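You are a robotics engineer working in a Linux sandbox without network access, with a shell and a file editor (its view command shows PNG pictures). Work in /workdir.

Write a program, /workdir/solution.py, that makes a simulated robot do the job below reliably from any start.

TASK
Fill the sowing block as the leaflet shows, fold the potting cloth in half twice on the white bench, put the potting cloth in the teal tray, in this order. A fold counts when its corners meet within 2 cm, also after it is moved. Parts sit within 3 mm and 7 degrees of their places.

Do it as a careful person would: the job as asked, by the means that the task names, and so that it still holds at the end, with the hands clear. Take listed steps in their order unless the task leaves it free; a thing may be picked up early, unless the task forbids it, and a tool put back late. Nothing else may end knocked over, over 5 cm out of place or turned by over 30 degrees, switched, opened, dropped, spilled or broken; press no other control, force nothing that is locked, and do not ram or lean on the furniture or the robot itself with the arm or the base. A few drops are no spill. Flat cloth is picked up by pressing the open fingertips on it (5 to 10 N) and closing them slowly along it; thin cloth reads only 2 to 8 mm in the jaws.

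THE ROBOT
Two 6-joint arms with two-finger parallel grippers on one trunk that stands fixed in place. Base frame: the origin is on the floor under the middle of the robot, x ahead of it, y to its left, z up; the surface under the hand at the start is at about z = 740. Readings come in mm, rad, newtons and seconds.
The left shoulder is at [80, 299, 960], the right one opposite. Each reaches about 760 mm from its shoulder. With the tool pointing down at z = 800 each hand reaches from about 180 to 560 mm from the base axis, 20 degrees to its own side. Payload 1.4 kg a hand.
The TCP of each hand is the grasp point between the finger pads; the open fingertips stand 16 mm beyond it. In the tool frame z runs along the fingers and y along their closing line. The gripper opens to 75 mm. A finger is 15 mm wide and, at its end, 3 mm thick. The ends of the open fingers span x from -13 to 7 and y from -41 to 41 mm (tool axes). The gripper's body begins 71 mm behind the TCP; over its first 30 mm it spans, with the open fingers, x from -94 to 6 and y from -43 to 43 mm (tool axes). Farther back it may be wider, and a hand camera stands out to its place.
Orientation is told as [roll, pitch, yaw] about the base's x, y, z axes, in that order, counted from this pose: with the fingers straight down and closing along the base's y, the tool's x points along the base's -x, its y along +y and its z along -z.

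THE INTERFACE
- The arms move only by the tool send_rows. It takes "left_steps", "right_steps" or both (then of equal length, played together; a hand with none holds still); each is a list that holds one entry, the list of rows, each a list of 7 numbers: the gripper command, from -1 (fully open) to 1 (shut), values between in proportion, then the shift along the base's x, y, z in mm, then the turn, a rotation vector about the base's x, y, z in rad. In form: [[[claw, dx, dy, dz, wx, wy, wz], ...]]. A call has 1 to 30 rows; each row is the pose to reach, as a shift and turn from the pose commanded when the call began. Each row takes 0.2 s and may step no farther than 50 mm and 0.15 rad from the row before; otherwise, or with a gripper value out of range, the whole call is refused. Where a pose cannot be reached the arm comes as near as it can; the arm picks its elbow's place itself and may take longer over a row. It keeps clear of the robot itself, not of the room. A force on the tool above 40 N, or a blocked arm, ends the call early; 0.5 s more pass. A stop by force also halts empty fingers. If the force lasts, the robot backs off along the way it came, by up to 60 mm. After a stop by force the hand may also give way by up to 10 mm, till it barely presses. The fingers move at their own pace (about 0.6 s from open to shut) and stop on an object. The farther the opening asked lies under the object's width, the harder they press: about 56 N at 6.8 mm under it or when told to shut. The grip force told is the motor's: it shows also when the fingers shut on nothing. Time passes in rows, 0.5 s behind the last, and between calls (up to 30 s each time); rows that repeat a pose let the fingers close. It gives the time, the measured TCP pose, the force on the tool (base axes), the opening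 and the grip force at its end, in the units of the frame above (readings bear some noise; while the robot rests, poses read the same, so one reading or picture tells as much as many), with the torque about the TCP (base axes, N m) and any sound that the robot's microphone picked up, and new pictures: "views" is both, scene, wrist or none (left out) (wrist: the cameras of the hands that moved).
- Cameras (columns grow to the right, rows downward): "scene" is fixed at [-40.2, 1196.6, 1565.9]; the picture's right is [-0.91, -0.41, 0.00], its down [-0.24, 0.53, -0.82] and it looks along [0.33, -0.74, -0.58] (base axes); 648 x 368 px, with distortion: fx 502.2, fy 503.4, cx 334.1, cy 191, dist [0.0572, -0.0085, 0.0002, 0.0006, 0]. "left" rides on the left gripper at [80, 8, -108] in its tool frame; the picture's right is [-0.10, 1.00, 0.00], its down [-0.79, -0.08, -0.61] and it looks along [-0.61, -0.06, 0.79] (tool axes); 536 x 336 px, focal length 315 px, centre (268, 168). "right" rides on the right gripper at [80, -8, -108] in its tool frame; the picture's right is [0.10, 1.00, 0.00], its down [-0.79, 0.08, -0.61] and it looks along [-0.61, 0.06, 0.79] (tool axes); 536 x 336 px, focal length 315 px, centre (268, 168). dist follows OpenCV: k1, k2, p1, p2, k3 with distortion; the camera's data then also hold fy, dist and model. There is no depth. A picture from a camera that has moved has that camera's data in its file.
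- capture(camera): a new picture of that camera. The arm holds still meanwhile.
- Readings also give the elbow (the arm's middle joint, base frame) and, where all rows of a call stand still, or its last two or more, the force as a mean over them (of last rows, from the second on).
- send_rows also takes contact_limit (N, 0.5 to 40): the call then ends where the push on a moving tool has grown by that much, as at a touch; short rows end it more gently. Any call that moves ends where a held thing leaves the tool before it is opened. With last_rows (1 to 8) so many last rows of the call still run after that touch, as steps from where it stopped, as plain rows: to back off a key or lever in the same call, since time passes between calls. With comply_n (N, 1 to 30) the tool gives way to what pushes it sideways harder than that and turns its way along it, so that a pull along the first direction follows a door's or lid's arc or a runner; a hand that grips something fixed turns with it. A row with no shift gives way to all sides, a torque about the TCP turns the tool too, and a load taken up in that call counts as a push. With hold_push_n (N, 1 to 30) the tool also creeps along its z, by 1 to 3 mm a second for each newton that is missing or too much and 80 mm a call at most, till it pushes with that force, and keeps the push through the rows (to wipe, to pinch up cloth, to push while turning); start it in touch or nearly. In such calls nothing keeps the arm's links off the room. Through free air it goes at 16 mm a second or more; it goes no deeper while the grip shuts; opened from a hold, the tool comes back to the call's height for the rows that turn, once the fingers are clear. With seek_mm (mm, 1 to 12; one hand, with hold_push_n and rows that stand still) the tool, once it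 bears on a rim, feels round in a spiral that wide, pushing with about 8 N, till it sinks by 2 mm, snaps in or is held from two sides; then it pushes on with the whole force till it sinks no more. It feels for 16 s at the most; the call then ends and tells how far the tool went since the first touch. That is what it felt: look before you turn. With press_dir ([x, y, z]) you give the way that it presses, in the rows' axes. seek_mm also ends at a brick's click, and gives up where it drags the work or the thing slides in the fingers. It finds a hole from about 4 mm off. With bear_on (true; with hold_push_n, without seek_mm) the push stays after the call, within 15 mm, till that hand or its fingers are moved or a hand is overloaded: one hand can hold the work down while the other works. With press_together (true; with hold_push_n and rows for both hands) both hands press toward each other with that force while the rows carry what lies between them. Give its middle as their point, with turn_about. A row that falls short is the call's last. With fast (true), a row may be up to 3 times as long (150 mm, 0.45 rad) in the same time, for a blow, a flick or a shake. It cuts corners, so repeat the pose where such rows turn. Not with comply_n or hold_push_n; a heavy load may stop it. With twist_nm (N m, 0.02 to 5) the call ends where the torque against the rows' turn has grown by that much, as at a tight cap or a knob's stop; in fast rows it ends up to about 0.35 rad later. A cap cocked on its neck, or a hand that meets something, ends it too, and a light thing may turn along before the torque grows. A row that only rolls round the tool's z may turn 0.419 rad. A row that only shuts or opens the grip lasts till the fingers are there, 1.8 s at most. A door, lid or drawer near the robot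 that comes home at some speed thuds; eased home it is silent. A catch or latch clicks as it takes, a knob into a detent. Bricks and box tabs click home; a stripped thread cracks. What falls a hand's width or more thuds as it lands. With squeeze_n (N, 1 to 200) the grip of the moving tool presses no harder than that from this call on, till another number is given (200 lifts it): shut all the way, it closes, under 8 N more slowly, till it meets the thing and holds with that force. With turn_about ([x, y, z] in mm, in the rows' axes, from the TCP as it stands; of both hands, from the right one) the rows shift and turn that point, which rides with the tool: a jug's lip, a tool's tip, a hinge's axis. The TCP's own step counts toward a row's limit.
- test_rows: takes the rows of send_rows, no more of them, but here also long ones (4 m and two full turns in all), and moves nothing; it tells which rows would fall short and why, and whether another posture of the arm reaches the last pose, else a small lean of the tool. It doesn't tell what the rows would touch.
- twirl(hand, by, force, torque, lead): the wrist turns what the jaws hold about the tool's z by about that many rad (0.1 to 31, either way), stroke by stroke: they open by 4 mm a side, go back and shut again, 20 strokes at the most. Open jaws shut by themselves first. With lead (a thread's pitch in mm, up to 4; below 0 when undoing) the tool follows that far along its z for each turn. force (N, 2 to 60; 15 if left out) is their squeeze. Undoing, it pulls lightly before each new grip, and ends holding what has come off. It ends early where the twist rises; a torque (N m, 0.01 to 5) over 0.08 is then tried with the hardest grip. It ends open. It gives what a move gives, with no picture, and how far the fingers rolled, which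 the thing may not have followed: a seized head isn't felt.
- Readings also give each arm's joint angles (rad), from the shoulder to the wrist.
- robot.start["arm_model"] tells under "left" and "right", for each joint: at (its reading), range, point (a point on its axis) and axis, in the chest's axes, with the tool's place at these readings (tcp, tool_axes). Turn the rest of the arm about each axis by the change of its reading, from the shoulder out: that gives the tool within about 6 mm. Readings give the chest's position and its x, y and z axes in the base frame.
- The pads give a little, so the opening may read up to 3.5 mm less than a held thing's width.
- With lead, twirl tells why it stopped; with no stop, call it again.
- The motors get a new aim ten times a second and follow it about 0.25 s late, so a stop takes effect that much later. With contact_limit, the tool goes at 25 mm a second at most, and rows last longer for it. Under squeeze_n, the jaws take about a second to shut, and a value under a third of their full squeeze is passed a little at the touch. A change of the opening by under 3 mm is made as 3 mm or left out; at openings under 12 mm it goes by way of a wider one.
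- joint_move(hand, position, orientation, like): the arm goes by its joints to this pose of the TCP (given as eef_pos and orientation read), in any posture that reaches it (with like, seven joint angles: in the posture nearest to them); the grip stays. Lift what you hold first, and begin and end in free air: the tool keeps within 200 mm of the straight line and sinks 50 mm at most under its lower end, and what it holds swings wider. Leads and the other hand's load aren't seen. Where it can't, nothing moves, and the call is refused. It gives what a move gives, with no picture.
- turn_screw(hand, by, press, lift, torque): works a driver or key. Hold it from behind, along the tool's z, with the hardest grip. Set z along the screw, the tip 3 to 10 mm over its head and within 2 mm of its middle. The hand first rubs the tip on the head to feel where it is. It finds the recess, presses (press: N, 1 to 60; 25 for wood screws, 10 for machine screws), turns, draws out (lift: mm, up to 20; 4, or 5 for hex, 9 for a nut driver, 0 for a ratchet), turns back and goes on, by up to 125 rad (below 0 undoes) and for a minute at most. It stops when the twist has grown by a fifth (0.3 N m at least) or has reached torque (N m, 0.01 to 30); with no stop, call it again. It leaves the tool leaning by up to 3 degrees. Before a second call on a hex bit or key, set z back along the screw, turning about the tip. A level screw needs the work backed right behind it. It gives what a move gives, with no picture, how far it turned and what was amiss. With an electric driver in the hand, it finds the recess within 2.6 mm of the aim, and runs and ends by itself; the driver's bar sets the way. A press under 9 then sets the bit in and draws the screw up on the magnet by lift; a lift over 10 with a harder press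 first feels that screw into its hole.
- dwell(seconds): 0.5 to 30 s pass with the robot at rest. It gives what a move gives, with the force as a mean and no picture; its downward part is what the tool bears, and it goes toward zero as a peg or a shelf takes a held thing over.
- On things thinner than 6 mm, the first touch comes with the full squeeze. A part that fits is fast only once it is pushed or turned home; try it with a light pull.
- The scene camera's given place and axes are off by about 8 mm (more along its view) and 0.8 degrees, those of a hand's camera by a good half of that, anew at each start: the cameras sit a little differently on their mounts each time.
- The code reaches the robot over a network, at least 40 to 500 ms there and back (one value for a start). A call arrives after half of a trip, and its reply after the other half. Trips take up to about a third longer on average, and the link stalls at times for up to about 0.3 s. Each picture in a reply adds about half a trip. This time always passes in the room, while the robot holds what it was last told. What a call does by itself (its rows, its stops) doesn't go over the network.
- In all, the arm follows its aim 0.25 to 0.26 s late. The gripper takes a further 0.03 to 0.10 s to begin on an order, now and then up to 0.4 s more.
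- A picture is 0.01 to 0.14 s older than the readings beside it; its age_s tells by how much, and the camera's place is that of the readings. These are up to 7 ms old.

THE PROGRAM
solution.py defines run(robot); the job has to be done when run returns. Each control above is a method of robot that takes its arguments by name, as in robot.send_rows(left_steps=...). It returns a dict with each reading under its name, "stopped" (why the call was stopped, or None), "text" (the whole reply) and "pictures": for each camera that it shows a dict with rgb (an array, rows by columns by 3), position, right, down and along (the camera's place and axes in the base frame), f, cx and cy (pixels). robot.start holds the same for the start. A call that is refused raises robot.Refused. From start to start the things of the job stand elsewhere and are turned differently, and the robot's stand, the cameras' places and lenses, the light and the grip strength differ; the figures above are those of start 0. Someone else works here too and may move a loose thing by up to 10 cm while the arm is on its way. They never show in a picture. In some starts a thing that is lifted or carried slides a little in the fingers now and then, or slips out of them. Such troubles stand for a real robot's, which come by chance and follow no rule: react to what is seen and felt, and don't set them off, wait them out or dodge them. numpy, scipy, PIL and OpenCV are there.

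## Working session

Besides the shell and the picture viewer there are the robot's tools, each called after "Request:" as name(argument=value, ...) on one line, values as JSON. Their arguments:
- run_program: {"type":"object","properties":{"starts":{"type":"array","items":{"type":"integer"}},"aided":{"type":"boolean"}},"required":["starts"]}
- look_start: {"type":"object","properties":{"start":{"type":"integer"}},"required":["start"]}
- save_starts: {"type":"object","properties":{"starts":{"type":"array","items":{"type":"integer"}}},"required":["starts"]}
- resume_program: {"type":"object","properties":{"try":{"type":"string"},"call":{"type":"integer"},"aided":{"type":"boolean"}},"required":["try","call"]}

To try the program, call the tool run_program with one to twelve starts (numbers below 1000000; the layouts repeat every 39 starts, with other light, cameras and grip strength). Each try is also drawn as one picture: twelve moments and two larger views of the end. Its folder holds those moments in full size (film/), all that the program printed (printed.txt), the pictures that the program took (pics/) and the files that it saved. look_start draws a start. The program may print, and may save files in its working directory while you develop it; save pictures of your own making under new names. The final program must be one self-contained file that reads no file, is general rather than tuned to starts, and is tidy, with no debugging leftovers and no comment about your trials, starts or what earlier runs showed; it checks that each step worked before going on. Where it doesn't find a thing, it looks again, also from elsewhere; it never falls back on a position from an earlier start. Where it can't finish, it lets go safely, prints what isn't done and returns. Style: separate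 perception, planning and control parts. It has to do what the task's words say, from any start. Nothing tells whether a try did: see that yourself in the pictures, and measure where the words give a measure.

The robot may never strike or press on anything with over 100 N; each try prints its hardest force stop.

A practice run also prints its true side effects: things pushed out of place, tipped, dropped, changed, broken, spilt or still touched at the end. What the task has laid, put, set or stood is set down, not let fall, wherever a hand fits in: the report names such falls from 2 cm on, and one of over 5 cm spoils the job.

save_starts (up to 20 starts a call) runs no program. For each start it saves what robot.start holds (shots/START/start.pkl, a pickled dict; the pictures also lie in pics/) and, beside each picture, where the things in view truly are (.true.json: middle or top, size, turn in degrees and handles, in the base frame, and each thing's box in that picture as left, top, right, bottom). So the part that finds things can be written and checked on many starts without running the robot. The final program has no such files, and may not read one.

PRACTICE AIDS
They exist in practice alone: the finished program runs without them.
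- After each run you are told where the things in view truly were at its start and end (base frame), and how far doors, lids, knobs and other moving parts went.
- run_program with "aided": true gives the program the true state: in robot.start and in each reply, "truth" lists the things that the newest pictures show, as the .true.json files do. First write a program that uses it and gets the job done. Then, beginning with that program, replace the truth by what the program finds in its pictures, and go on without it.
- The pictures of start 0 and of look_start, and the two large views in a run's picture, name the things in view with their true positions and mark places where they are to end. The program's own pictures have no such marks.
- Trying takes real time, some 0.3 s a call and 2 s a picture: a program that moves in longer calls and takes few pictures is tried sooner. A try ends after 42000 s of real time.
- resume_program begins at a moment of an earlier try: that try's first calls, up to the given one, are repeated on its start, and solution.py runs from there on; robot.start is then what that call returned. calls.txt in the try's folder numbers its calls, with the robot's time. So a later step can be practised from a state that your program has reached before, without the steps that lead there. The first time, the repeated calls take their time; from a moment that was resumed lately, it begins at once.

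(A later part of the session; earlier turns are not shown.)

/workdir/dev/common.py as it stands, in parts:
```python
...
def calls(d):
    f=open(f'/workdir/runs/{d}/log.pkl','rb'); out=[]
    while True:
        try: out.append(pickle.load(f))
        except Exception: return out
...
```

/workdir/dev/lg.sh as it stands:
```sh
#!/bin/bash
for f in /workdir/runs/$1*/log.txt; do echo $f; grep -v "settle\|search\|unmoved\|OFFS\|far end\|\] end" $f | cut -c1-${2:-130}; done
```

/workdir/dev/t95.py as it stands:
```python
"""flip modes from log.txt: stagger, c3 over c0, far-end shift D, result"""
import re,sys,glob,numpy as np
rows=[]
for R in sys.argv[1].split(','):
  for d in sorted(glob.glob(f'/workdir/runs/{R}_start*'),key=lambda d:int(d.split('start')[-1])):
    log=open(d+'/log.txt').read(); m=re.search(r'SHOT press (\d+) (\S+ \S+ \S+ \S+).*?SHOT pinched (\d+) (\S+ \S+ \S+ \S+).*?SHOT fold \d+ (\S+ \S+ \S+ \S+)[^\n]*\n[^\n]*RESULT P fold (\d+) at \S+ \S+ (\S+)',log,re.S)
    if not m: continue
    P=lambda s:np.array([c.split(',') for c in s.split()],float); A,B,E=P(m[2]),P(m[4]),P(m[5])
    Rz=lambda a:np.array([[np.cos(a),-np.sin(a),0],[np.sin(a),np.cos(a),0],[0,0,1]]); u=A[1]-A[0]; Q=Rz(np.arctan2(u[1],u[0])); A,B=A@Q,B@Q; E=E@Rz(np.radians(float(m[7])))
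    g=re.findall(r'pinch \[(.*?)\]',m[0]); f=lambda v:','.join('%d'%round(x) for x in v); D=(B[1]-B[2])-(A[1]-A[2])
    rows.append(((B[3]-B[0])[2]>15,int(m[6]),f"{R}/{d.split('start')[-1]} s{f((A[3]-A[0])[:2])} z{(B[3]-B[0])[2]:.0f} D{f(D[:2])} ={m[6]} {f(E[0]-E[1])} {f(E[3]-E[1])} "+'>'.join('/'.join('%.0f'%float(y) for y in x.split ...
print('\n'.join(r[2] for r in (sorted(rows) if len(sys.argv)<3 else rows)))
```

```bash
cd /workdir/dev && for s in 145 157; do echo == $s; ./lg.sh 100_start$s | sed -n '/SHOT start/,$p' | cut -c1-220; done; python3 t95.py 100
```

```text
== 145
[443 829s] SHOT start 443 272,184,2 291,-139,1 633,-126,1 614,197,1 top 3 g 0.0 0.0
[443 829s] RESULT O start 0 at 453 29 3 | -171,165 -172,-158 170,-166 171,158
[443 829s] drape 0.1 [309, 47, -1, 12, 13, 12, 13, 0, 0, 6, 9, 20, 20]
[457 865s]   pinch [2.4, 2.4]
[474 904s] SHOT fold 473 465,210,1 459,-114,1 460,-117,3 459,203,3 top 18 g 25.2 0.0
[474 904s] RESULT S fold 9 at 381 41 0 | 84,169 78,-155 79,-158 78,162
[474 904s] flip inf False
[474 904s] slide 1 0.4 [497. -61.  92.] [470.  19.  91. -35. -81.  -7.   0.  39.]
[483 931s]   short [-0.2   6.12 -0.  ]
[496 951s] SHOT slid 496 312,114,1 633,93,1 636,94,3 318,108,3 top 17 g 25.2 0.0
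[496 951s] RESULT S slid 9 at 473 21 87 | 86,165 80,-157 81,-160 80,158
[496 951s] flip 0.3 [310, 113, -3, -64, 0, 0, 28, 0, 0, 27, 1, -28, 29, -1, 0, 18, -2, -12, 17, -1, -26, 20]
[507 980s] SHOT press 507 313,115,1 633,93,1 636,94,3 319,108,3 top 18 g 48.0 44.0
[508 984s]   pinch [2.4, 3.6]
[510 987s] SHOT pinched 510 345,108,19 629,94,1 627,101,2 344,95,20 top 42 g 2.4 3.2
[516 996s] SHOT in 516 338,109,111 466,110,1 464,117,1 338,97,107 top 125 g 2.4 3.2
[521 1003s] SHOT in 521 397,100,70 466,110,1 464,117,1 397,89,66 top 84 g 2.0 3.2
[522 1007s] SHOT laid 522 432,109,20 465,111,1 463,118,2 432,97,16 top 36 g 2.0 3.2
[525 1013s] SHOT under 525 449,121,8 466,112,0 464,119,1 467,111,3 top 27 g 29.6 30.0
[538 1036s] SHOT fold 537 449,121,9 467,111,1 464,118,1 462,109,15 top 27 g 30.0 0.0
[538 1036s] RESULT P fold 22 at 400 25 6 | 59,90 76,78 73,85 70,77
[547 1053s] haul 8.3 [400, 25, 6, 14, 10, -41, 6, 46, 27]
[547 1053s] slide 1 0.1 [574. -53.  72.] [572. -54.  71.  -3. -20. -59.  -0.  29.]
[557 1080s]   short [11.72  0.67 -0.  ]
[569 1104s] SHOT slid 569 505,33,9 521,45,1 514,46,1 522,40,15 top 25 g 30.0 0.0
[569 1104s] RESULT P slid 22 at 577 -53 75 | 64,92 80,79 79,86 75,77
[578 1120s] haul 0.8 [577, -53, 75, -1, 0, 4, 4, 40, 20]
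[585 1134s] SHOT beak 585 505,33,9 521,45,1 514,46,1 522,40,15 top 25 g 30.0 41.2
[587 1139s] SETBACK the fold is not in the fingers
[588 1139s] SHOT setback 587 505,34,9 522,46,1 514,46,1 522,41,15 top 26 g 30.0 0.0
[612 1182s] haul 0.8 [574, -50, 74, 0, 1, 4, 4, 40, 21]
[620 1196s] SHOT beak 620 505,34,8 522,46,1 514,46,1 522,41,15 top 26 g 30.0 42.4
[622 1201s] SETBACK the fold is not in the fingers
[623 1201s] SHOT setback 622 505,35,9 522,46,1 514,47,1 522,41,15 top 26 g 30.0 0.0
[645 1240s] haul 0.8 [574, -49, 73, 0, 1, 4, 4, 40, 21]
[652 1253s] SHOT beak 652 506,37,8 522,48,1 515,49,1 523,43,15 top 26 g 30.0 41.6
[654 1258s] SETBACK the fold is not in the fingers
[655 1258s] SHOT setback 654 507,41,8 523,53,1 516,53,1 523,48,15 top 27 g 30.0 0.0
[679 1299s] haul 0.8 [574, -45, 73, 0, 1, 2, 3, 40, 20]
[685 1312s] SHOT beak 685 507,41,8 523,53,1 516,53,1 524,48,15 top 26 g 30.0 42.4
[687 1317s] SHOT gripped 687 504,40,6 522,54,1 515,54,1 522,48,15 top 29 g 30.0 4.0
[689 1325s] SHOT in 689 415,-227,10 447,-206,5 441,-203,6 438,-223,19 top 41 g 30.0 2.4
[700 1347s] SHOT tray 700 415,-227,10 447,-206,5 441,-203,6 437,-222,19 top 34 g 30.0 0.0
[700 1347s] RESULT P tray 39 at 479 -310 64 | 47,94 79,75 80,82 61,77
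[720 1379s] SHOT patted 719 415,-228,10 447,-206,5 441,-203,6 438,-223,18 top 34 g 30.0 6.0
[721 1383s] END
== 157
[431 801s] SHOT start 431 241,99,2 214,-223,1 556,-257,1 582,65,1 top 3 g 0.0 0.0
[431 801s] RESULT O start 0 at 399 -79 -5 | -172,165 -172,-159 171,-164 170,159
[431 801s] drape 0.3 [308, -108, 2, 14, 12, 15, 12, 0, 0, 16, 6, 20, 20]
[448 842s]   pinch [2.6, 2.6]
[465 881s] SHOT fold 464 458,59,1 464,-264,1 465,-269,3 456,54,3 top 17 g 24.4 0.0
[465 881s] RESULT S fold 6 at 379 -111 2 | 84,167 80,-156 81,-161 82,163
[465 881s] flip inf False
[465 881s] slide 1 1.4 [ 435. -102.   92.] [ 437. -111.   92.  -40.  -81.   -0.    0.   11.]
[473 907s]   short [ 1.06 15.39 -0.  ]
[485 929s] SHOT slid 485 294,0,1 611,-38,1 616,-37,3 298,-3,3 top 17 g 24.4 0.0
[485 929s] RESULT S slid 5 at 449 -102 83 | 83,165 82,-154 84,-159 80,161
[485 929s] flip 0.2 [298, 1, -7, -102, -1, 0, 29, -3, 0, 28, 7, -29, 30, 0, 0, 17, -2, -13, 17, 2, -30, 17]
[498 962s] SHOT press 498 296,-1,1 610,-36,1 616,-36,3 300,-3,8 top 17 g 47.1 43.7
[499 966s]   pinch [9.6, 8.8]
[501 971s]   pinch [10.1, 3.6]
[503 976s]   pinch [8.3, 3.6]
[507 984s] SHOT pinched 507 337,-9,20 607,-35,1 601,-19,1 335,-17,30 top 47 g 3.1 3.6
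[513 993s] SHOT in 513 287,-2,106 412,-16,1 406,0,1 288,-11,117 top 131 g 3.1 3.4
[518 1000s] SHOT in 518 337,-8,64 412,-16,1 406,0,1 340,-16,74 top 89 g 3.1 3.4
[519 1004s] SHOT laid 519 370,-7,13 412,-16,1 406,1,1 376,-15,23 top 35 g 3.1 3.4
[522 1011s] SHOT under 522 402,-4,4 423,-22,1 418,-5,1 412,-22,16 top 26 g 29.6 30.4
[535 1035s] SHOT fold 534 410,-3,18 423,-21,1 418,-5,1 410,-20,16 top 26 g 29.9 0.0
[535 1035s] RESULT P fold 28 at 338 -83 -7 | 62,88 77,72 70,87 64,71
[544 1052s] haul 12.9 [338, -83, -7, 20, -4, -49, 33, 23, -3]
[544 1052s] slide 1 0.0 [ 420. -202.  104.] [ 420. -203.  104.  -36.   -1.    0.    0.   -0.]
[554 1080s]   short [ 6.07  4.24 -0.  ]
[566 1100s] SHOT slid 566 318,-160,17 332,-142,1 319,-152,1 335,-155,16 top 26 g 29.9 0.0
[566 1100s] RESULT P slid 28 at 418 -206 100 | 62,91 77,75 69,89 64,74
[575 1115s] haul 0.5 [418, -206, 100, 2, -2, 26, 33, 40, 15]
[581 1128s] SHOT beak 581 318,-160,17 332,-142,1 319,-152,1 335,-155,16 top 26 g 29.9 42.4
[583 1133s] SETBACK the fold is not in the fingers
[584 1133s] SHOT setback 583 317,-161,17 332,-142,1 319,-152,1 335,-154,16 top 26 g 29.9 0.0
[606 1174s] haul 0.5 [417, -206, 100, 2, -2, 24, 32, 40, 15]
[613 1188s] SHOT beak 613 316,-162,15 332,-142,1 319,-151,1 335,-154,16 top 26 g 29.9 42.6
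[615 1193s] SETBACK the fold is not in the fingers
[616 1193s] SHOT setback 615 315,-162,15 332,-142,1 319,-151,1 335,-154,16 top 26 g 29.9 0.0
[638 1233s] haul 0.3 [417, -205, 100, 2, -2, 22, 29, 40, 11]
[644 1245s] SHOT beak 644 315,-162,15 332,-141,1 319,-151,1 335,-153,16 top 26 g 29.9 42.1
[646 1250s] SETBACK the fold is not in the fingers
[647 1250s] SHOT setback 646 315,-160,15 332,-139,1 318,-149,1 334,-152,16 top 26 g 29.9 0.0
[669 1290s] haul 0.5 [416, -203, 100, 2, -2, 24, 32, 40, 15]
[676 1303s] SHOT beak 676 314,-159,15 332,-139,1 318,-148,1 334,-151,16 top 26 g 29.9 41.9
[678 1308s] SETBACK the fold is not in the fingers
[679 1308s] SHOT setback 678 314,-159,15 332,-139,1 318,-148,1 334,-151,16 top 26 g 29.9 0.0
[702 1350s] haul 0.5 [417, -204, 99, 2, -2, 24, 33, 40, 15]
[708 1363s] SHOT beak 708 314,-159,16 332,-139,1 318,-148,1 334,-151,16 top 25 g 29.9 41.9
[710 1368s] SHOT gripped 710 308,-175,15 331,-137,1 317,-147,1 332,-150,16 top 31 g 29.9 2.1
[712 1376s] SHOT in 712 374,-471,15 385,-389,5 379,-420,5 395,-423,20 top 38 g 29.9 2.1
[723 1399s] SHOT tray 723 372,-470,14 385,-389,5 379,-420,5 395,-423,20 top 37 g 29.9 0.0
[723 1399s] RESULT P tray 83 at 478 -452 110 | 20,106 92,66 65,82 56,68
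[742 1430s] SHOT patted 741 372,-470,14 385,-389,5 379,-420,5 395,-422,20 top 37 g 29.9 6.0
[743 1433s] END
100/180 s5,-4 z4 D0,0 =13 2,-3,13 4,-6,11 6/4
100/165 s5,-4 z2 D0,0 =14 0,-1,13 4,-6,12 5/4
100/176 s5,-3 z4 D0,0 =14 1,1,14 2,-5,12 4/6
100/156 s6,-4 z7 D0,0 =16 1,1,15 2,-8,14 8/4>8/4>9/4
100/183 s6,-4 z7 D0,0 =17 5,0,16 6,-7,14 8/9>4/11>4/11
100/177 s5,-6 z9 D-2,1 =18 3,-1,15 5,-12,13 8/4>3/4
100/182 s5,-6 z5 D1,0 =21 5,0,17 10,-10,16 5/4
100/145 s6,-7 z1 D5,-6 =22 -17,12,8 -5,-1,14 2/4
100/157 s4,-2 z10 D14,-15 =28 -15,16,17 -13,-1,15 10/9>10/4>8/4
```

```bash
cd /workdir/src && cat 76_watch.py 64_press.py 28_seecloth.py
```

```text
class Watch:
    """Keeps track of the cloth, the tray and the bench's front edge with the right camera."""

    AREA = grid_of(np.arange(190, 760, 30), np.arange(-620, 200, 30), [BENCH])

    def __init__(self, workplace):
        self.workplace, self.body, self.arm = workplace, workplace.body, workplace.right
        self.edge, self.tray = TRUNK_HALF[0], None

    @property
    def site(self):
        return Site(self.edge, self.workplace.block, self.tray.frame @ pose_of((BENCH - Cloth.TOP) * UP))

    def chart(self, views, height=Cloth.TOP + 1):
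        block = apply(self.workplace.block, Block.hull())
        return Chart([(view, self.workplace.usable(view) * view.free_of([block, *view.other])) for view in views], height)

    def look_over(self, points, count, taken=()):
        workplace, arm = self.workplace, self.arm
        workplace.park(workplace.left)
        postures = workplace.lookouts[arm].covering(points, 0.0, count, [view.joints for view in taken], steep=1.0)
        return [workplace.look_from(arm, joints) for joints in shortest_tour(arm.joints, postures)]

    def search(self, name, find, points, views, needed):
        """Look till enough of an outline is seen: around where it was last, or else all over the bench."""
        for _ in range(4):
            views += self.look_over(points, 3, views)
            trace = find(views)
            say('  search',name,trace and (place_of(trace.frame)/[1,1,DEG],trace.seen,round(trace.misfit,1)))  # DEV
            if trace is not None and trace.seen >= needed:
                return trace
            points = self.AREA if trace is None else trace.points
        if trace is None or trace.seen < 0.5:
            raise Failure(f"the {name} was not found")
        return trace

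    def find_tray(self, views=()):
        def find(views):
            chart = self.chart(views, Tray.RIM)
            return chart.find(chart.teal, Tray.OUTER, self.edge)

        self.tray = self.search("teal tray", find, self.AREA if self.tray is None else self.tray.points, list(views), 0.7)

    def find_cloth(self, *guesses):
        """The cloth, which is expected as one of these pairs of an outline and a frame."""
        def find(views):
            chart = self.chart(views)
            traces = [chart.find(chart.cloth, outline, self.edge, None if outline is Cloth.OPEN else heading(frame[:3, 0]))
                      for outline, frame in guesses]
            return min(filter(None, traces), key=lambda trace: trace.misfit, default=None)

        outline, frame = guesses[0]
        cloth = self.search("potting cloth", find, apply(frame, outline.points * 1.15), [], 0.85)
        if cloth.misfit > 8:
            raise Failure("the cloth lies crumpled")
        return cloth

    def survey(self):
        """Find the edge and the tray; gives the open cloth."""
        views = self.look_over(self.AREA, 4)
        views += self.look_over(self.AREA[(self.AREA[:, 0] < 380) & (self.AREA[:, 1] > -400)], 2, views)
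        self.edge = self.chart(views).front_edge()
        self.find_tray(views)
        chart = self.chart(views)
        cloth = chart.find(chart.cloth, Cloth.OPEN, self.edge)
        return self.find_cloth((Cloth.OPEN, frame_at([450, 0], 0) if cloth is None else cloth.frame))

    def in_tray(self, cloth):
        self.find_tray()
        return (np.abs(apply(np.linalg.inv(self.tray.frame), cloth.points)[:, :2]) < Tray.INNER + 12).all()

    def far_end(self, frame):
        """The frame at the open corner of the strip's far end, which is expected near this one, seen past the holding hands."""
        chart = self.chart([self.body.look(arm) for arm in self.body.arms])
        end = chart.fit(chart.cloth, Cloth.END, frame @ pose_of([*-Cloth.END.half, 0]))
        say('  far end',np.round(end.offsets))  # DEV
        if np.isnan(end.offsets[:10].reshape(2, 5)).sum(1).max() > 3:
            return frame
        hem, side = np.nan_to_num(end.offsets[[[3, 4], [5, 6]]]).mean(1)
        return end.frame @ pose_of([*Cloth.END.half + [hem, side], 0])

    def unmoved(self, arms, cloth):
        """Whether the hovering hands' cameras show the cloth where it was traced. Raised folds hide what is behind them."""
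        normals, height = cloth.outline.normals @ cloth.frame[:3, :3].T, cloth.outline.height
        verdicts = []
        for view in map(self.body.look, arms):
            chart, rays = self.chart([view]), cloth.points - view.camera[:3, 3]
            hidden = np.maximum((rays * normals).sum(1, keepdims=True), 0) * height / -rays[:, 2:]
            inside, outside = cloth.points - (9 + height / 3) * normals, cloth.points + (12 + hidden) * normals
            wrong = np.r_[chart.at(chart.bare, inside) > 0.5, chart.at(chart.cloth, outside) > 0.8]
            verdicts.extend(wrong[chart.at(chart.seen, np.r_[inside, outside]) > 0.99])
        say('  unmoved',sum(verdicts),len(verdicts))  # DEV
        return sum(verdicts) < max(3, 0.15 * len(verdicts))


class Press:
    """Fingertips that bear on cloth with a set force, from tool poses on it."""

    NARROW, SQUEEZE, JAMMED = 18.0, 7.0, 6.3

    def __init__(self, body, tools, force):
        self.body, self.force = body, force
        self.joints = {arm: arm.rig.joints_for(tool) for arm, tool in tools.items()}
        self.bear(force, rest=2)

    @classmethod
    def onto(cls, body, tools, force):
        """Come straight down to the tool poses first."""
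        above = {arm: shifted(tool, 10 * UP) for arm, tool in tools.items()}
        body.follow_all({arm: [tool] for arm, tool in above.items()}, 10, rest=1)
        for arm, tool in above.items():
            body.settle(arm, tool, Hand.TIP * UP, 1.0, 4)
        body.follow_all({arm: [tool] for arm, tool in tools.items()}, 6, touching=True)
        return cls(body, tools, force)

    def bear(self, force, gaps=None, rest=0):
        ways = {arm: np.linspace(arm.wanted, joints + arm.bearing(joints, force), 6)[1:] for arm, joints in self.joints.items()}
        self.body.play(ways, gaps, rest, touching=True)

    def drag(self, arm, tools):
        way = arm.rig.joints_for(tools)
        done = self.body.play({arm: way + arm.bearing(way, self.force)}, rest=2, touching=True)
        self.joints[arm] = way[-1] if done else arm.joints
        return done

    def slide(self, arm, tools):
        """Take the cloth along through closely spaced tool poses, and on by what the friction has held the soft arm back."""
        if self.drag(arm, tools):
            short = (apply(tools[-1], Hand.TIP * UP) - apply(arm.pose, Hand.TIP * UP)) * [1, 1, 0]
            say('  short',short)  # DEV
            self.drag(arm, shifted(tools[-1], np.outer([0.3, 0.6, 0.9], np.clip(short, -20, 20))))

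    def close(self, courses, gaps):
        """Bring the fingers slowly to new gaps; courses give each arm's tool poses for a list of gaps.

        The cloth shifts in the fingers as it buckles, which may end a call; then they go on.
        """
        for _ in range(4):
            count = max(1, int(max(abs(arm.opening - gap) for arm, gap in gaps.items()) / 4))
            ways = {arm: arm.rig.joints_for(courses[arm](np.linspace(arm.opening, gap, count + 1)[1:])) for arm, gap in gaps.items()}
            done = self.body.play({arm: way + arm.bearing(way, self.force) for arm, way in ways.items()}, gaps, 3, True, squeeze_n=200)
            self.joints.update({arm: arm.rig.joints_for(courses[arm]([gap if done else arm.gap]))[0] for arm, gap in gaps.items()})
            if done:
                break
            self.bear(self.force, {arm: arm.gap for arm in gaps}, rest=1)

    def pinch_up(self):
        """Push up a ridge between the fingers, stop pressing and shut them gently.

        Cloth that is still pinned under a fingertip would jump out of the shutting jaws and throw up a wrinkle.
        """
        standing = {arm: lambda gaps, tool=arm.rig.tool(joints): np.tile(tool, (len(gaps), 1, 1)) for arm, joints in self.joints.items()}
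        self.close(standing, dict.fromkeys(self.joints, self.NARROW))
        self.ease()
        for _ in range(3):
            if self.body.play({arm: arm.wanted[None] for arm in self.joints}, dict.fromkeys(self.joints, 0.0), 3, True, squeeze_n=self.SQUEEZE):
                break
        say('  pinch',[a.gap for a in self.joints])  # DEV

    def pinch(self, courses):
        """Shut the fingers on the cloth and stop pressing. Jaws that a crosswise piece of it holds apart let go of that and shut again."""
        self.close(courses, dict.fromkeys(courses, 0.0))
        for _ in range(3):
            jammed = [arm for arm in courses if arm.gap > self.JAMMED]
            say('  pinch',[a.gap for a in courses])  # DEV
            if not jammed:
                break
            for gap in (24.0, 0.0):
                self.close(courses, dict.fromkeys(jammed, gap))
        self.ease()

    def ease(self):
        """Stop pressing, and stay over the spot where friction has held the fingertips."""
        for arm, joints in self.joints.items():
            tool = arm.rig.tool(joints)
            self.joints[arm] = arm.rig.joints_for(shifted(tool, (apply(arm.pose, Hand.TIP * UP) - apply(tool, Hand.TIP * UP)) * [1, 1, 0]))
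        self.bear(0.0)


# ======================================================================================================
# Perception: the bench from above, the cloth and the tray
# ======================================================================================================

class Chart:
    """Pictures laid onto a level plane: how much each spot looks like cloth, like the tray and like the bare bench.

    sights are pairs of a view and a mask of its usable pixels. Close and steep rays count most.
    """

    CELL = 2.0
    SPOTS = grid_of(np.arange(120, 860, CELL), np.arange(-720, 360, CELL)).reshape(370, 540, 2)

    def __init__(self, sights, height):
        spots = np.dstack([self.SPOTS, np.full(self.SPOTS.shape[:2], height)])
        total, weight = 0.0, 1e-12
        for view, usable in sights:
            pixels, rays = view.project(spots), view.camera[:3, 3] - spots
            share = (sample(usable, pixels) > 0.99) * (300 / np.linalg.norm(rays, axis=2))**6 * unit(rays)[..., 2]**12
            colours = np.dstack([soft(view.red, 0.05, 0.38), soft(-view.red, 0.1, 0.4),
                                 soft(np.hypot(view.red, view.blue), 0.16, 0.08) * soft(view.light, 0.2, 0.35)])
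            total, weight = total + share[..., None] * sample(colours, pixels), weight + share
        self.cloth, self.teal, self.bare = cv2.split((total / weight[..., None]).astype(np.float32))
        self.seen = (weight > 1e-7).astype(np.float32)

    def at(self, layer, points):
        return sample(layer, ((points[..., :2] - self.SPOTS[0, 0]) / self.CELL)[..., ::-1])

    def largest(self, mask):
        """The places of the mask's largest patch."""
        count, labels, stats, _ = cv2.connectedComponentsWithStats(cv2.morphologyEx(mask.astype(np.uint8), cv2.MORPH_OPEN, np.ones((3, 3))))
        return self.SPOTS[labels == 1 + stats[1:, cv2.CC_STAT_AREA].argmax()] if count > 1 else np.zeros((0, 2))

    def borders(self, layer, points, normals, reach=30):
        """How far out along its normal from each point the layer ends; not a number where that is not seen."""
        steps = np.arange(-reach, reach) + 0.5
        across = np.cross(normals, UP)[:, None, None] * np.array([-4, 0, 4])[:, None, None]
        lines = points[:, None, None] + normals[:, None, None] * steps[:, None] + across
        values, seen = self.at(layer, lines).mean(1), self.at(self.seen, lines).min(1) > 0.99
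        first = ((values < 0.5) | ~seen).argmax(1)
        near = np.abs(np.arange(len(steps)) + 0.5 - first[:, None]) < 4
        offsets = first - 4 + (values * near).sum(1) - reach
        return np.where((first >= 4) & (seen | ~near).all(1), offsets, np.nan)

    def fit(self, layer, outline, frame):
        """Move a level frame till the outline lies on the layer's border."""
        slopes = np.c_[outline.normals[:, :2], np.cross(outline.points, outline.normals)[:, 2] / 100]
        for reach in (50, 40, 30):
            offsets = self.borders(layer, apply(frame, outline.points), outline.normals @ frame[:3, :3].T, reach)
            known = ~np.isnan(offsets)
            step = least_squares(lambda step: np.r_[slopes[known] @ step - offsets[known], step / 20], np.zeros(3), loss="soft_l1", f_scale=2).x
            frame = frame @ pose_of([*step[:2], 0], about(2, step[2] / 100))
        return Trace(outline, frame, offsets - slopes @ step)

    def find(self, layer, outline, edge, yaw=None):
        """The outline fitted to the layer's largest patch on the bench, turned about as given or else as fits best."""
        places = self.largest((layer > 0.7) & (self.SPOTS[..., 0] > edge))
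        if len(places) * self.CELL**2 < 6000:
            return None
        middle, _, angle = cv2.minAreaRect(places.astype(np.float32))
        yaws = angle * DEG + np.arange(4) * np.pi / 2
        if yaw is not None:
            yaws = [yaws[np.abs(wrap(yaws - yaw)).argmin()]]
        return min((self.fit(layer, outline, frame_at(middle, turn)) for turn in yaws), key=lambda trace: trace.misfit)

    def front_edge(self):
        """The x of the bench's front edge, as far as the robot's trunk leaves it in sight."""
        band = np.abs(self.SPOTS[0, :, 1] + 150) < 350
        bare, seen = (layer[:, band].sum(1) for layer in (self.bare, self.seen * (1 - self.teal)))
        gain = np.cumsum(0.35 * seen - bare)[self.SPOTS[:, 0, 0] < 400]
        return max(self.SPOTS[gain.argmax(), 0, 0], TRUNK_HALF[0])


@dataclass
class Trace:
    """An outline where it was seen, with how far the border lies outside each of its stations."""

    outline: Outline
    frame: np.ndarray
    offsets: np.ndarray

    @property
    def seen(self):
        return np.mean(~np.isnan(self.offsets))

    @property
    def misfit(self):
        return np.mean(np.minimum(np.nan_to_num(np.abs(self.offsets), nan=10), 20))

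    @property
    def stagger(self):
        """How far the layers of folded cloth are shifted along the fold, told by its length on the side of the corners."""
        sides = np.nan_to_num(self.offsets).reshape(4, 5)
        return abs((sides[1] + sides[3, ::-1])[:3].max())

    @property
    def points(self):
        return apply(self.frame, self.outline.points + self.outline.normals * np.nan_to_num(self.offsets)[:, None])
```

```bash
cd /workdir/dev && cat t95.py; cat t94.py; cat t83.py; cat u12.py
```

```text
"""flip modes from log.txt: stagger, c3 over c0, far-end shift D, result"""
import re,sys,glob,numpy as np
rows=[]
for R in sys.argv[1].split(','):
  for d in sorted(glob.glob(f'/workdir/runs/{R}_start*'),key=lambda d:int(d.split('start')[-1])):
    log=open(d+'/log.txt').read(); m=re.search(r'SHOT press (\d+) (\S+ \S+ \S+ \S+).*?SHOT pinched (\d+) (\S+ \S+ \S+ \S+).*?SHOT fold \d+ (\S+ \S+ \S+ \S+)[^\n]*\n[^\n]*RESULT P fold (\d+) at \S+ \S+ (\S+)',log,re.S)
    if not m: continue
    P=lambda s:np.array([c.split(',') for c in s.split()],float); A,B,E=P(m[2]),P(m[4]),P(m[5])
    Rz=lambda a:np.array([[np.cos(a),-np.sin(a),0],[np.sin(a),np.cos(a),0],[0,0,1]]); u=A[1]-A[0]; Q=Rz(np.arctan2(u[1],u[0])); A,B=A@Q,B@Q; E=E@Rz(np.radians(float(m[7])))
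    g=re.findall(r'pinch \[(.*?)\]',m[0]); f=lambda v:','.join('%d'%round(x) for x in v); D=(B[1]-B[2])-(A[1]-A[2])
    rows.append(((B[3]-B[0])[2]>15,int(m[6]),f"{R}/{d.split('start')[-1]} s{f((A[3]-A[0])[:2])} z{(B[3]-B[0])[2]:.0f} D{f(D[:2])} ={m[6]} {f(E[0]-E[1])} {f(E[3]-E[1])} "+'>'.join('/'.join('%.0f'%float(y) for y in x.split(', ')) for x in g)))
print('\n'.join(r[2] for r in (sorted(rows) if len(sys.argv)<3 else rows)))
from rect import *
ims=[]
for a in sys.argv[1:]:
    run,tag,k=a.split(':'); V,F,C=runviews(run,tag,int(k))
    for v,rgb in V: ims.append(label(rectify(v,rgb,F,(-125,-200),(125,200),2,1),a[4:]))
save('a.png',grid(ims,6))
"""t83.py RUN_start tagA tagB: corner track between two tags (c0,c3,c1 relative to c2)"""
from common import *; import re,sys
run=sys.argv[1].replace('_','_start'); L=calls(run); log=open(f'/workdir/runs/{run}/log.txt').read()
f=lambda t:int(re.findall(rf'SHOT {t.split(":")[0]} (\d+)',log)[int((t+':-1').split(':')[1])])
last=None
for i in range(f(sys.argv[2]),f(sys.argv[3])+1):
    nm,k,r=L[i]; t=[x for x in r.get('truth',[]) if x['name']=='potting cloth']
    if t and nm=='send_rows':
        C=np.array(t[0]['own_corners'])-[0,0,740]; g=(r['left_finger_gap'],r['right_finger_gap'])
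        if last is None or np.abs(C-last).max()>1 or g!=lg: print(i,' '.join('%d,%d,%d'%tuple(c) for c in C),'top',t[0]['top_z']-740,g,np.round(r['left_eef_pos']).astype(int),np.round(r['right_eef_pos']).astype(int),np.round(r['left_contact_force']),np.round(r['right_contact_force']))
        last=C; lg=g
from off import *
import re
for r in sys.argv[1:]:
  for d in sorted(glob.glob(f'/workdir/runs/{r}_start*')):
    if not os.path.exists(d+'/cal.pkl'): continue
    log=open(d+'/log.txt').read(); c=pickle.load(open(d+'/cal.pkl','rb')); L=calls(os.path.basename(d)); rig=Rig(c['start'],'right'); rig.errors=c['rigs']['right'][0]
    tool=lambda n: rig.tool(rig.kinematics.inverse(read_pose(L[n][2],'right')))
    def tips(n):
        g=L[n][2]['right_finger_gap']/2; P=apply(tool(n),grid_of([-5.2,5.9],[-g-2.4,-g,g,g+2.4],[16])); return P
    zp=[tips(int(m.group(1)))[:,2].min()-740 for m in re.finditer(r'SHOT press (\d+)',log)]
    for m in re.finditer(r'SHOT beak (\d+) (\S+) (\S+)',log):
        n=int(m.group(1)); s=re.findall(r'search potting cloth \(array\(\[(.*?)\]',log[:m.start()])[-1]; p=np.array(s.split(','),float); F=np.linalg.inv(frame_at(p,p[2]*DEG))
        c1=apply(F,np.array(m.group(3).split(','),float)+[0,0,740])
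        out=[]
        for k in (n,n+1,n+2):
            P=apply(F,tips(k)); lo=P[P[:,2].argmin()]; out.append('x%.1f z%.1f F%.1f g%.1f'%(lo[0]+81,lo[2]+1,L[k][2]['right_contact_force'][2],L[k][2]['right_finger_gap']))
        print(d[-12:],'pressz %.1f'%zp[-1],' | '.join(out))
```

```bash
cd /workdir/dev && python3 t95.py 084,095,096,100 | cut -c1-90; ls ../runs | grep -c . ; ls ../runs/100_start145 | head -20; python3 - <<'E'
from common import *
L=calls('100_start145')
for nm,k,r in L[575:590]:
    t=[x for x in r.get('truth',[]) if x['name']=='potting cloth']
    if t: print(t[0]); break
E
```

```text
095/41 s5,-4 z4 D0,1 =13 2,7,11 5,0,12 5/9>5/8>5/5
100/180 s5,-4 z4 D0,0 =13 2,-3,13 4,-6,11 6/4
084/65 s6,-3 z4 D0,0 =14 4,0,13 7,0,11 6/11>6/3
095/68 s6,-6 z5 D0,0 =14 4,1,12 6,-3,12 4/3
095/76 s6,-3 z4 D1,0 =14 3,4,13 7,-3,12 4/5
096/141 s5,-3 z4 D3,-2 =14 0,-2,12 2,-6,12 6/5
100/165 s5,-4 z2 D0,0 =14 0,-1,13 4,-6,12 5/4
100/176 s5,-3 z4 D0,0 =14 1,1,14 2,-5,12 4/6
084/67 s6,-5 z5 D0,1 =15 5,6,13 7,0,12 5/9>5/3
096/119 s5,-4 z4 D-1,1 =15 4,-6,12 6,-8,11 4/5
096/144 s6,-3 z4 D0,-1 =15 5,0,13 5,-7,12 4/4
096/151 s4,-4 z5 D-1,0 =15 4,-3,13 4,-7,12 7/10>6/6
084/61 s5,-2 z5 D1,1 =16 3,6,14 3,4,12 6/6
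084/64 s5,-5 z4 D1,0 =16 4,6,14 7,-1,12 7/4>6/4
095/75 s5,-6 z3 D1,0 =16 8,-2,14 10,-4,11 5/4
096/155 s5,-5 z4 D0,1 =16 4,7,14 4,-2,12 6/4>5/4
100/156 s6,-4 z7 D0,0 =16 1,1,15 2,-8,14 8/4>8/4>9/4
095/85 s4,-4 z3 D-1,1 =17 4,7,15 5,0,13 7/4>4/4
096/127 s6,-4 z6 D0,1 =17 1,1,14 2,-9,14 7/4>8/3>8/3
100/183 s6,-4 z7 D0,0 =17 5,0,16 6,-7,14 8/9>4/11>4/11
095/74 s5,-4 z5 D0,1 =18 3,4,17 6,-3,15 6/4>6/4
095/84 s6,-3 z3 D2,-2 =18 6,5,13 13,-5,12 4/8>4/7>4/8
100/177 s5,-6 z9 D-2,1 =18 3,-1,15 5,-12,13 8/4>3/4
084/72 s4,-4 z10 D0,0 =20 0,6,19 1,-3,16 6/3>8/3>9/3
095/73 s6,-4 z5 D6,-6 =21 -9,14,14 -1,4,15 6/4
096/143 s7,-3 z4 D8,-9 =21 -10,17,9 1,5,18 7/5>5/5
100/182 s5,-6 z5 D1,0 =21 5,0,17 10,-10,16 5/4
100/145 s6,-7 z1 D5,-6 =22 -17,12,8 -5,-1,14 2/4
096/117 s5,-3 z5 D1,-1 =25 6,-12,21 12,-8,17 4/4
096/126 s5,-4 z4 D0,0 =27 22,2,8 24,-4,8 7/4>4/4
100/157 s4,-2 z10 D14,-15 =28 -15,16,17 -13,-1,15 10/9>10/4>8/4
084/71 s5,-3 z31 D1,0 =14 4,2,13 9,-2,5 10/8>4/8>4/9
095/82 s6,-3 z30 D1,1 =14 4,3,13 10,-2,10 10/3>8/3>3/3
096/135 s7,-7 z27 D0,1 =15 0,-4,14 5,-9,8 6/8>6/6
084/70 s7,-4 z29 D1,1 =17 4,6,15 8,1,8 9/10>9/3>5/3
084/63 s7,-3 z30 D1,0 =19 3,1,19 15,-8,7 9/8>3/5
095/66 s9,-3 z29 D0,1 =24 -8,6,10 13,-6,4 8/7>8/3>5/3
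095/88 s8,-3 z33 D10,-13 =35 -15,30,8 -2,19,3 5/9>5/11>5/12
095/77 s22,13 z19 D7,-10 =144 -85,-83,23 25,10,18 3/5
463
cal.pkl
calls.txt
film
film.png
log.pkl
log.txt
m0082_part.jpg
m0086_part.jpg
m0091_held.jpg
m0095_block.jpg
m0095_held.jpg
m0099_block.jpg
m0099_held.jpg
m0107_part.jpg
m0112_part.jpg
m0116_part.jpg
m0121_held.jpg
m0125_block.jpg
m0125_held.jpg
m0129_block.jpg
{'name': 'potting cloth', 'centre': [572.0, -52.0, 745.0], 'corners': [[628.0, -144.0, 752.0], [675.0, 1.0, 756.0], [514.0, 46.0, 741.0], [466.0, -98.0, 758.0]], 'top_z': 765.0, 'own_corners': [[505.0, 33.0, 749.0], [521.0, 45.0, 741.0], [514.0, 46.0, 741.0], [522.0, 40.0, 755.0]], 'lies_open': 0.27}
```

```bash
cd /workdir/dev && python3 t94.py 100_145:fold:1 100_157:fold:1 100_165:fold:1 100_182:fold:1; python3 -c "
from PIL import Image; print(Image.open('/workdir/view/a.png').size)"
```

```text
(1500, 800)
```

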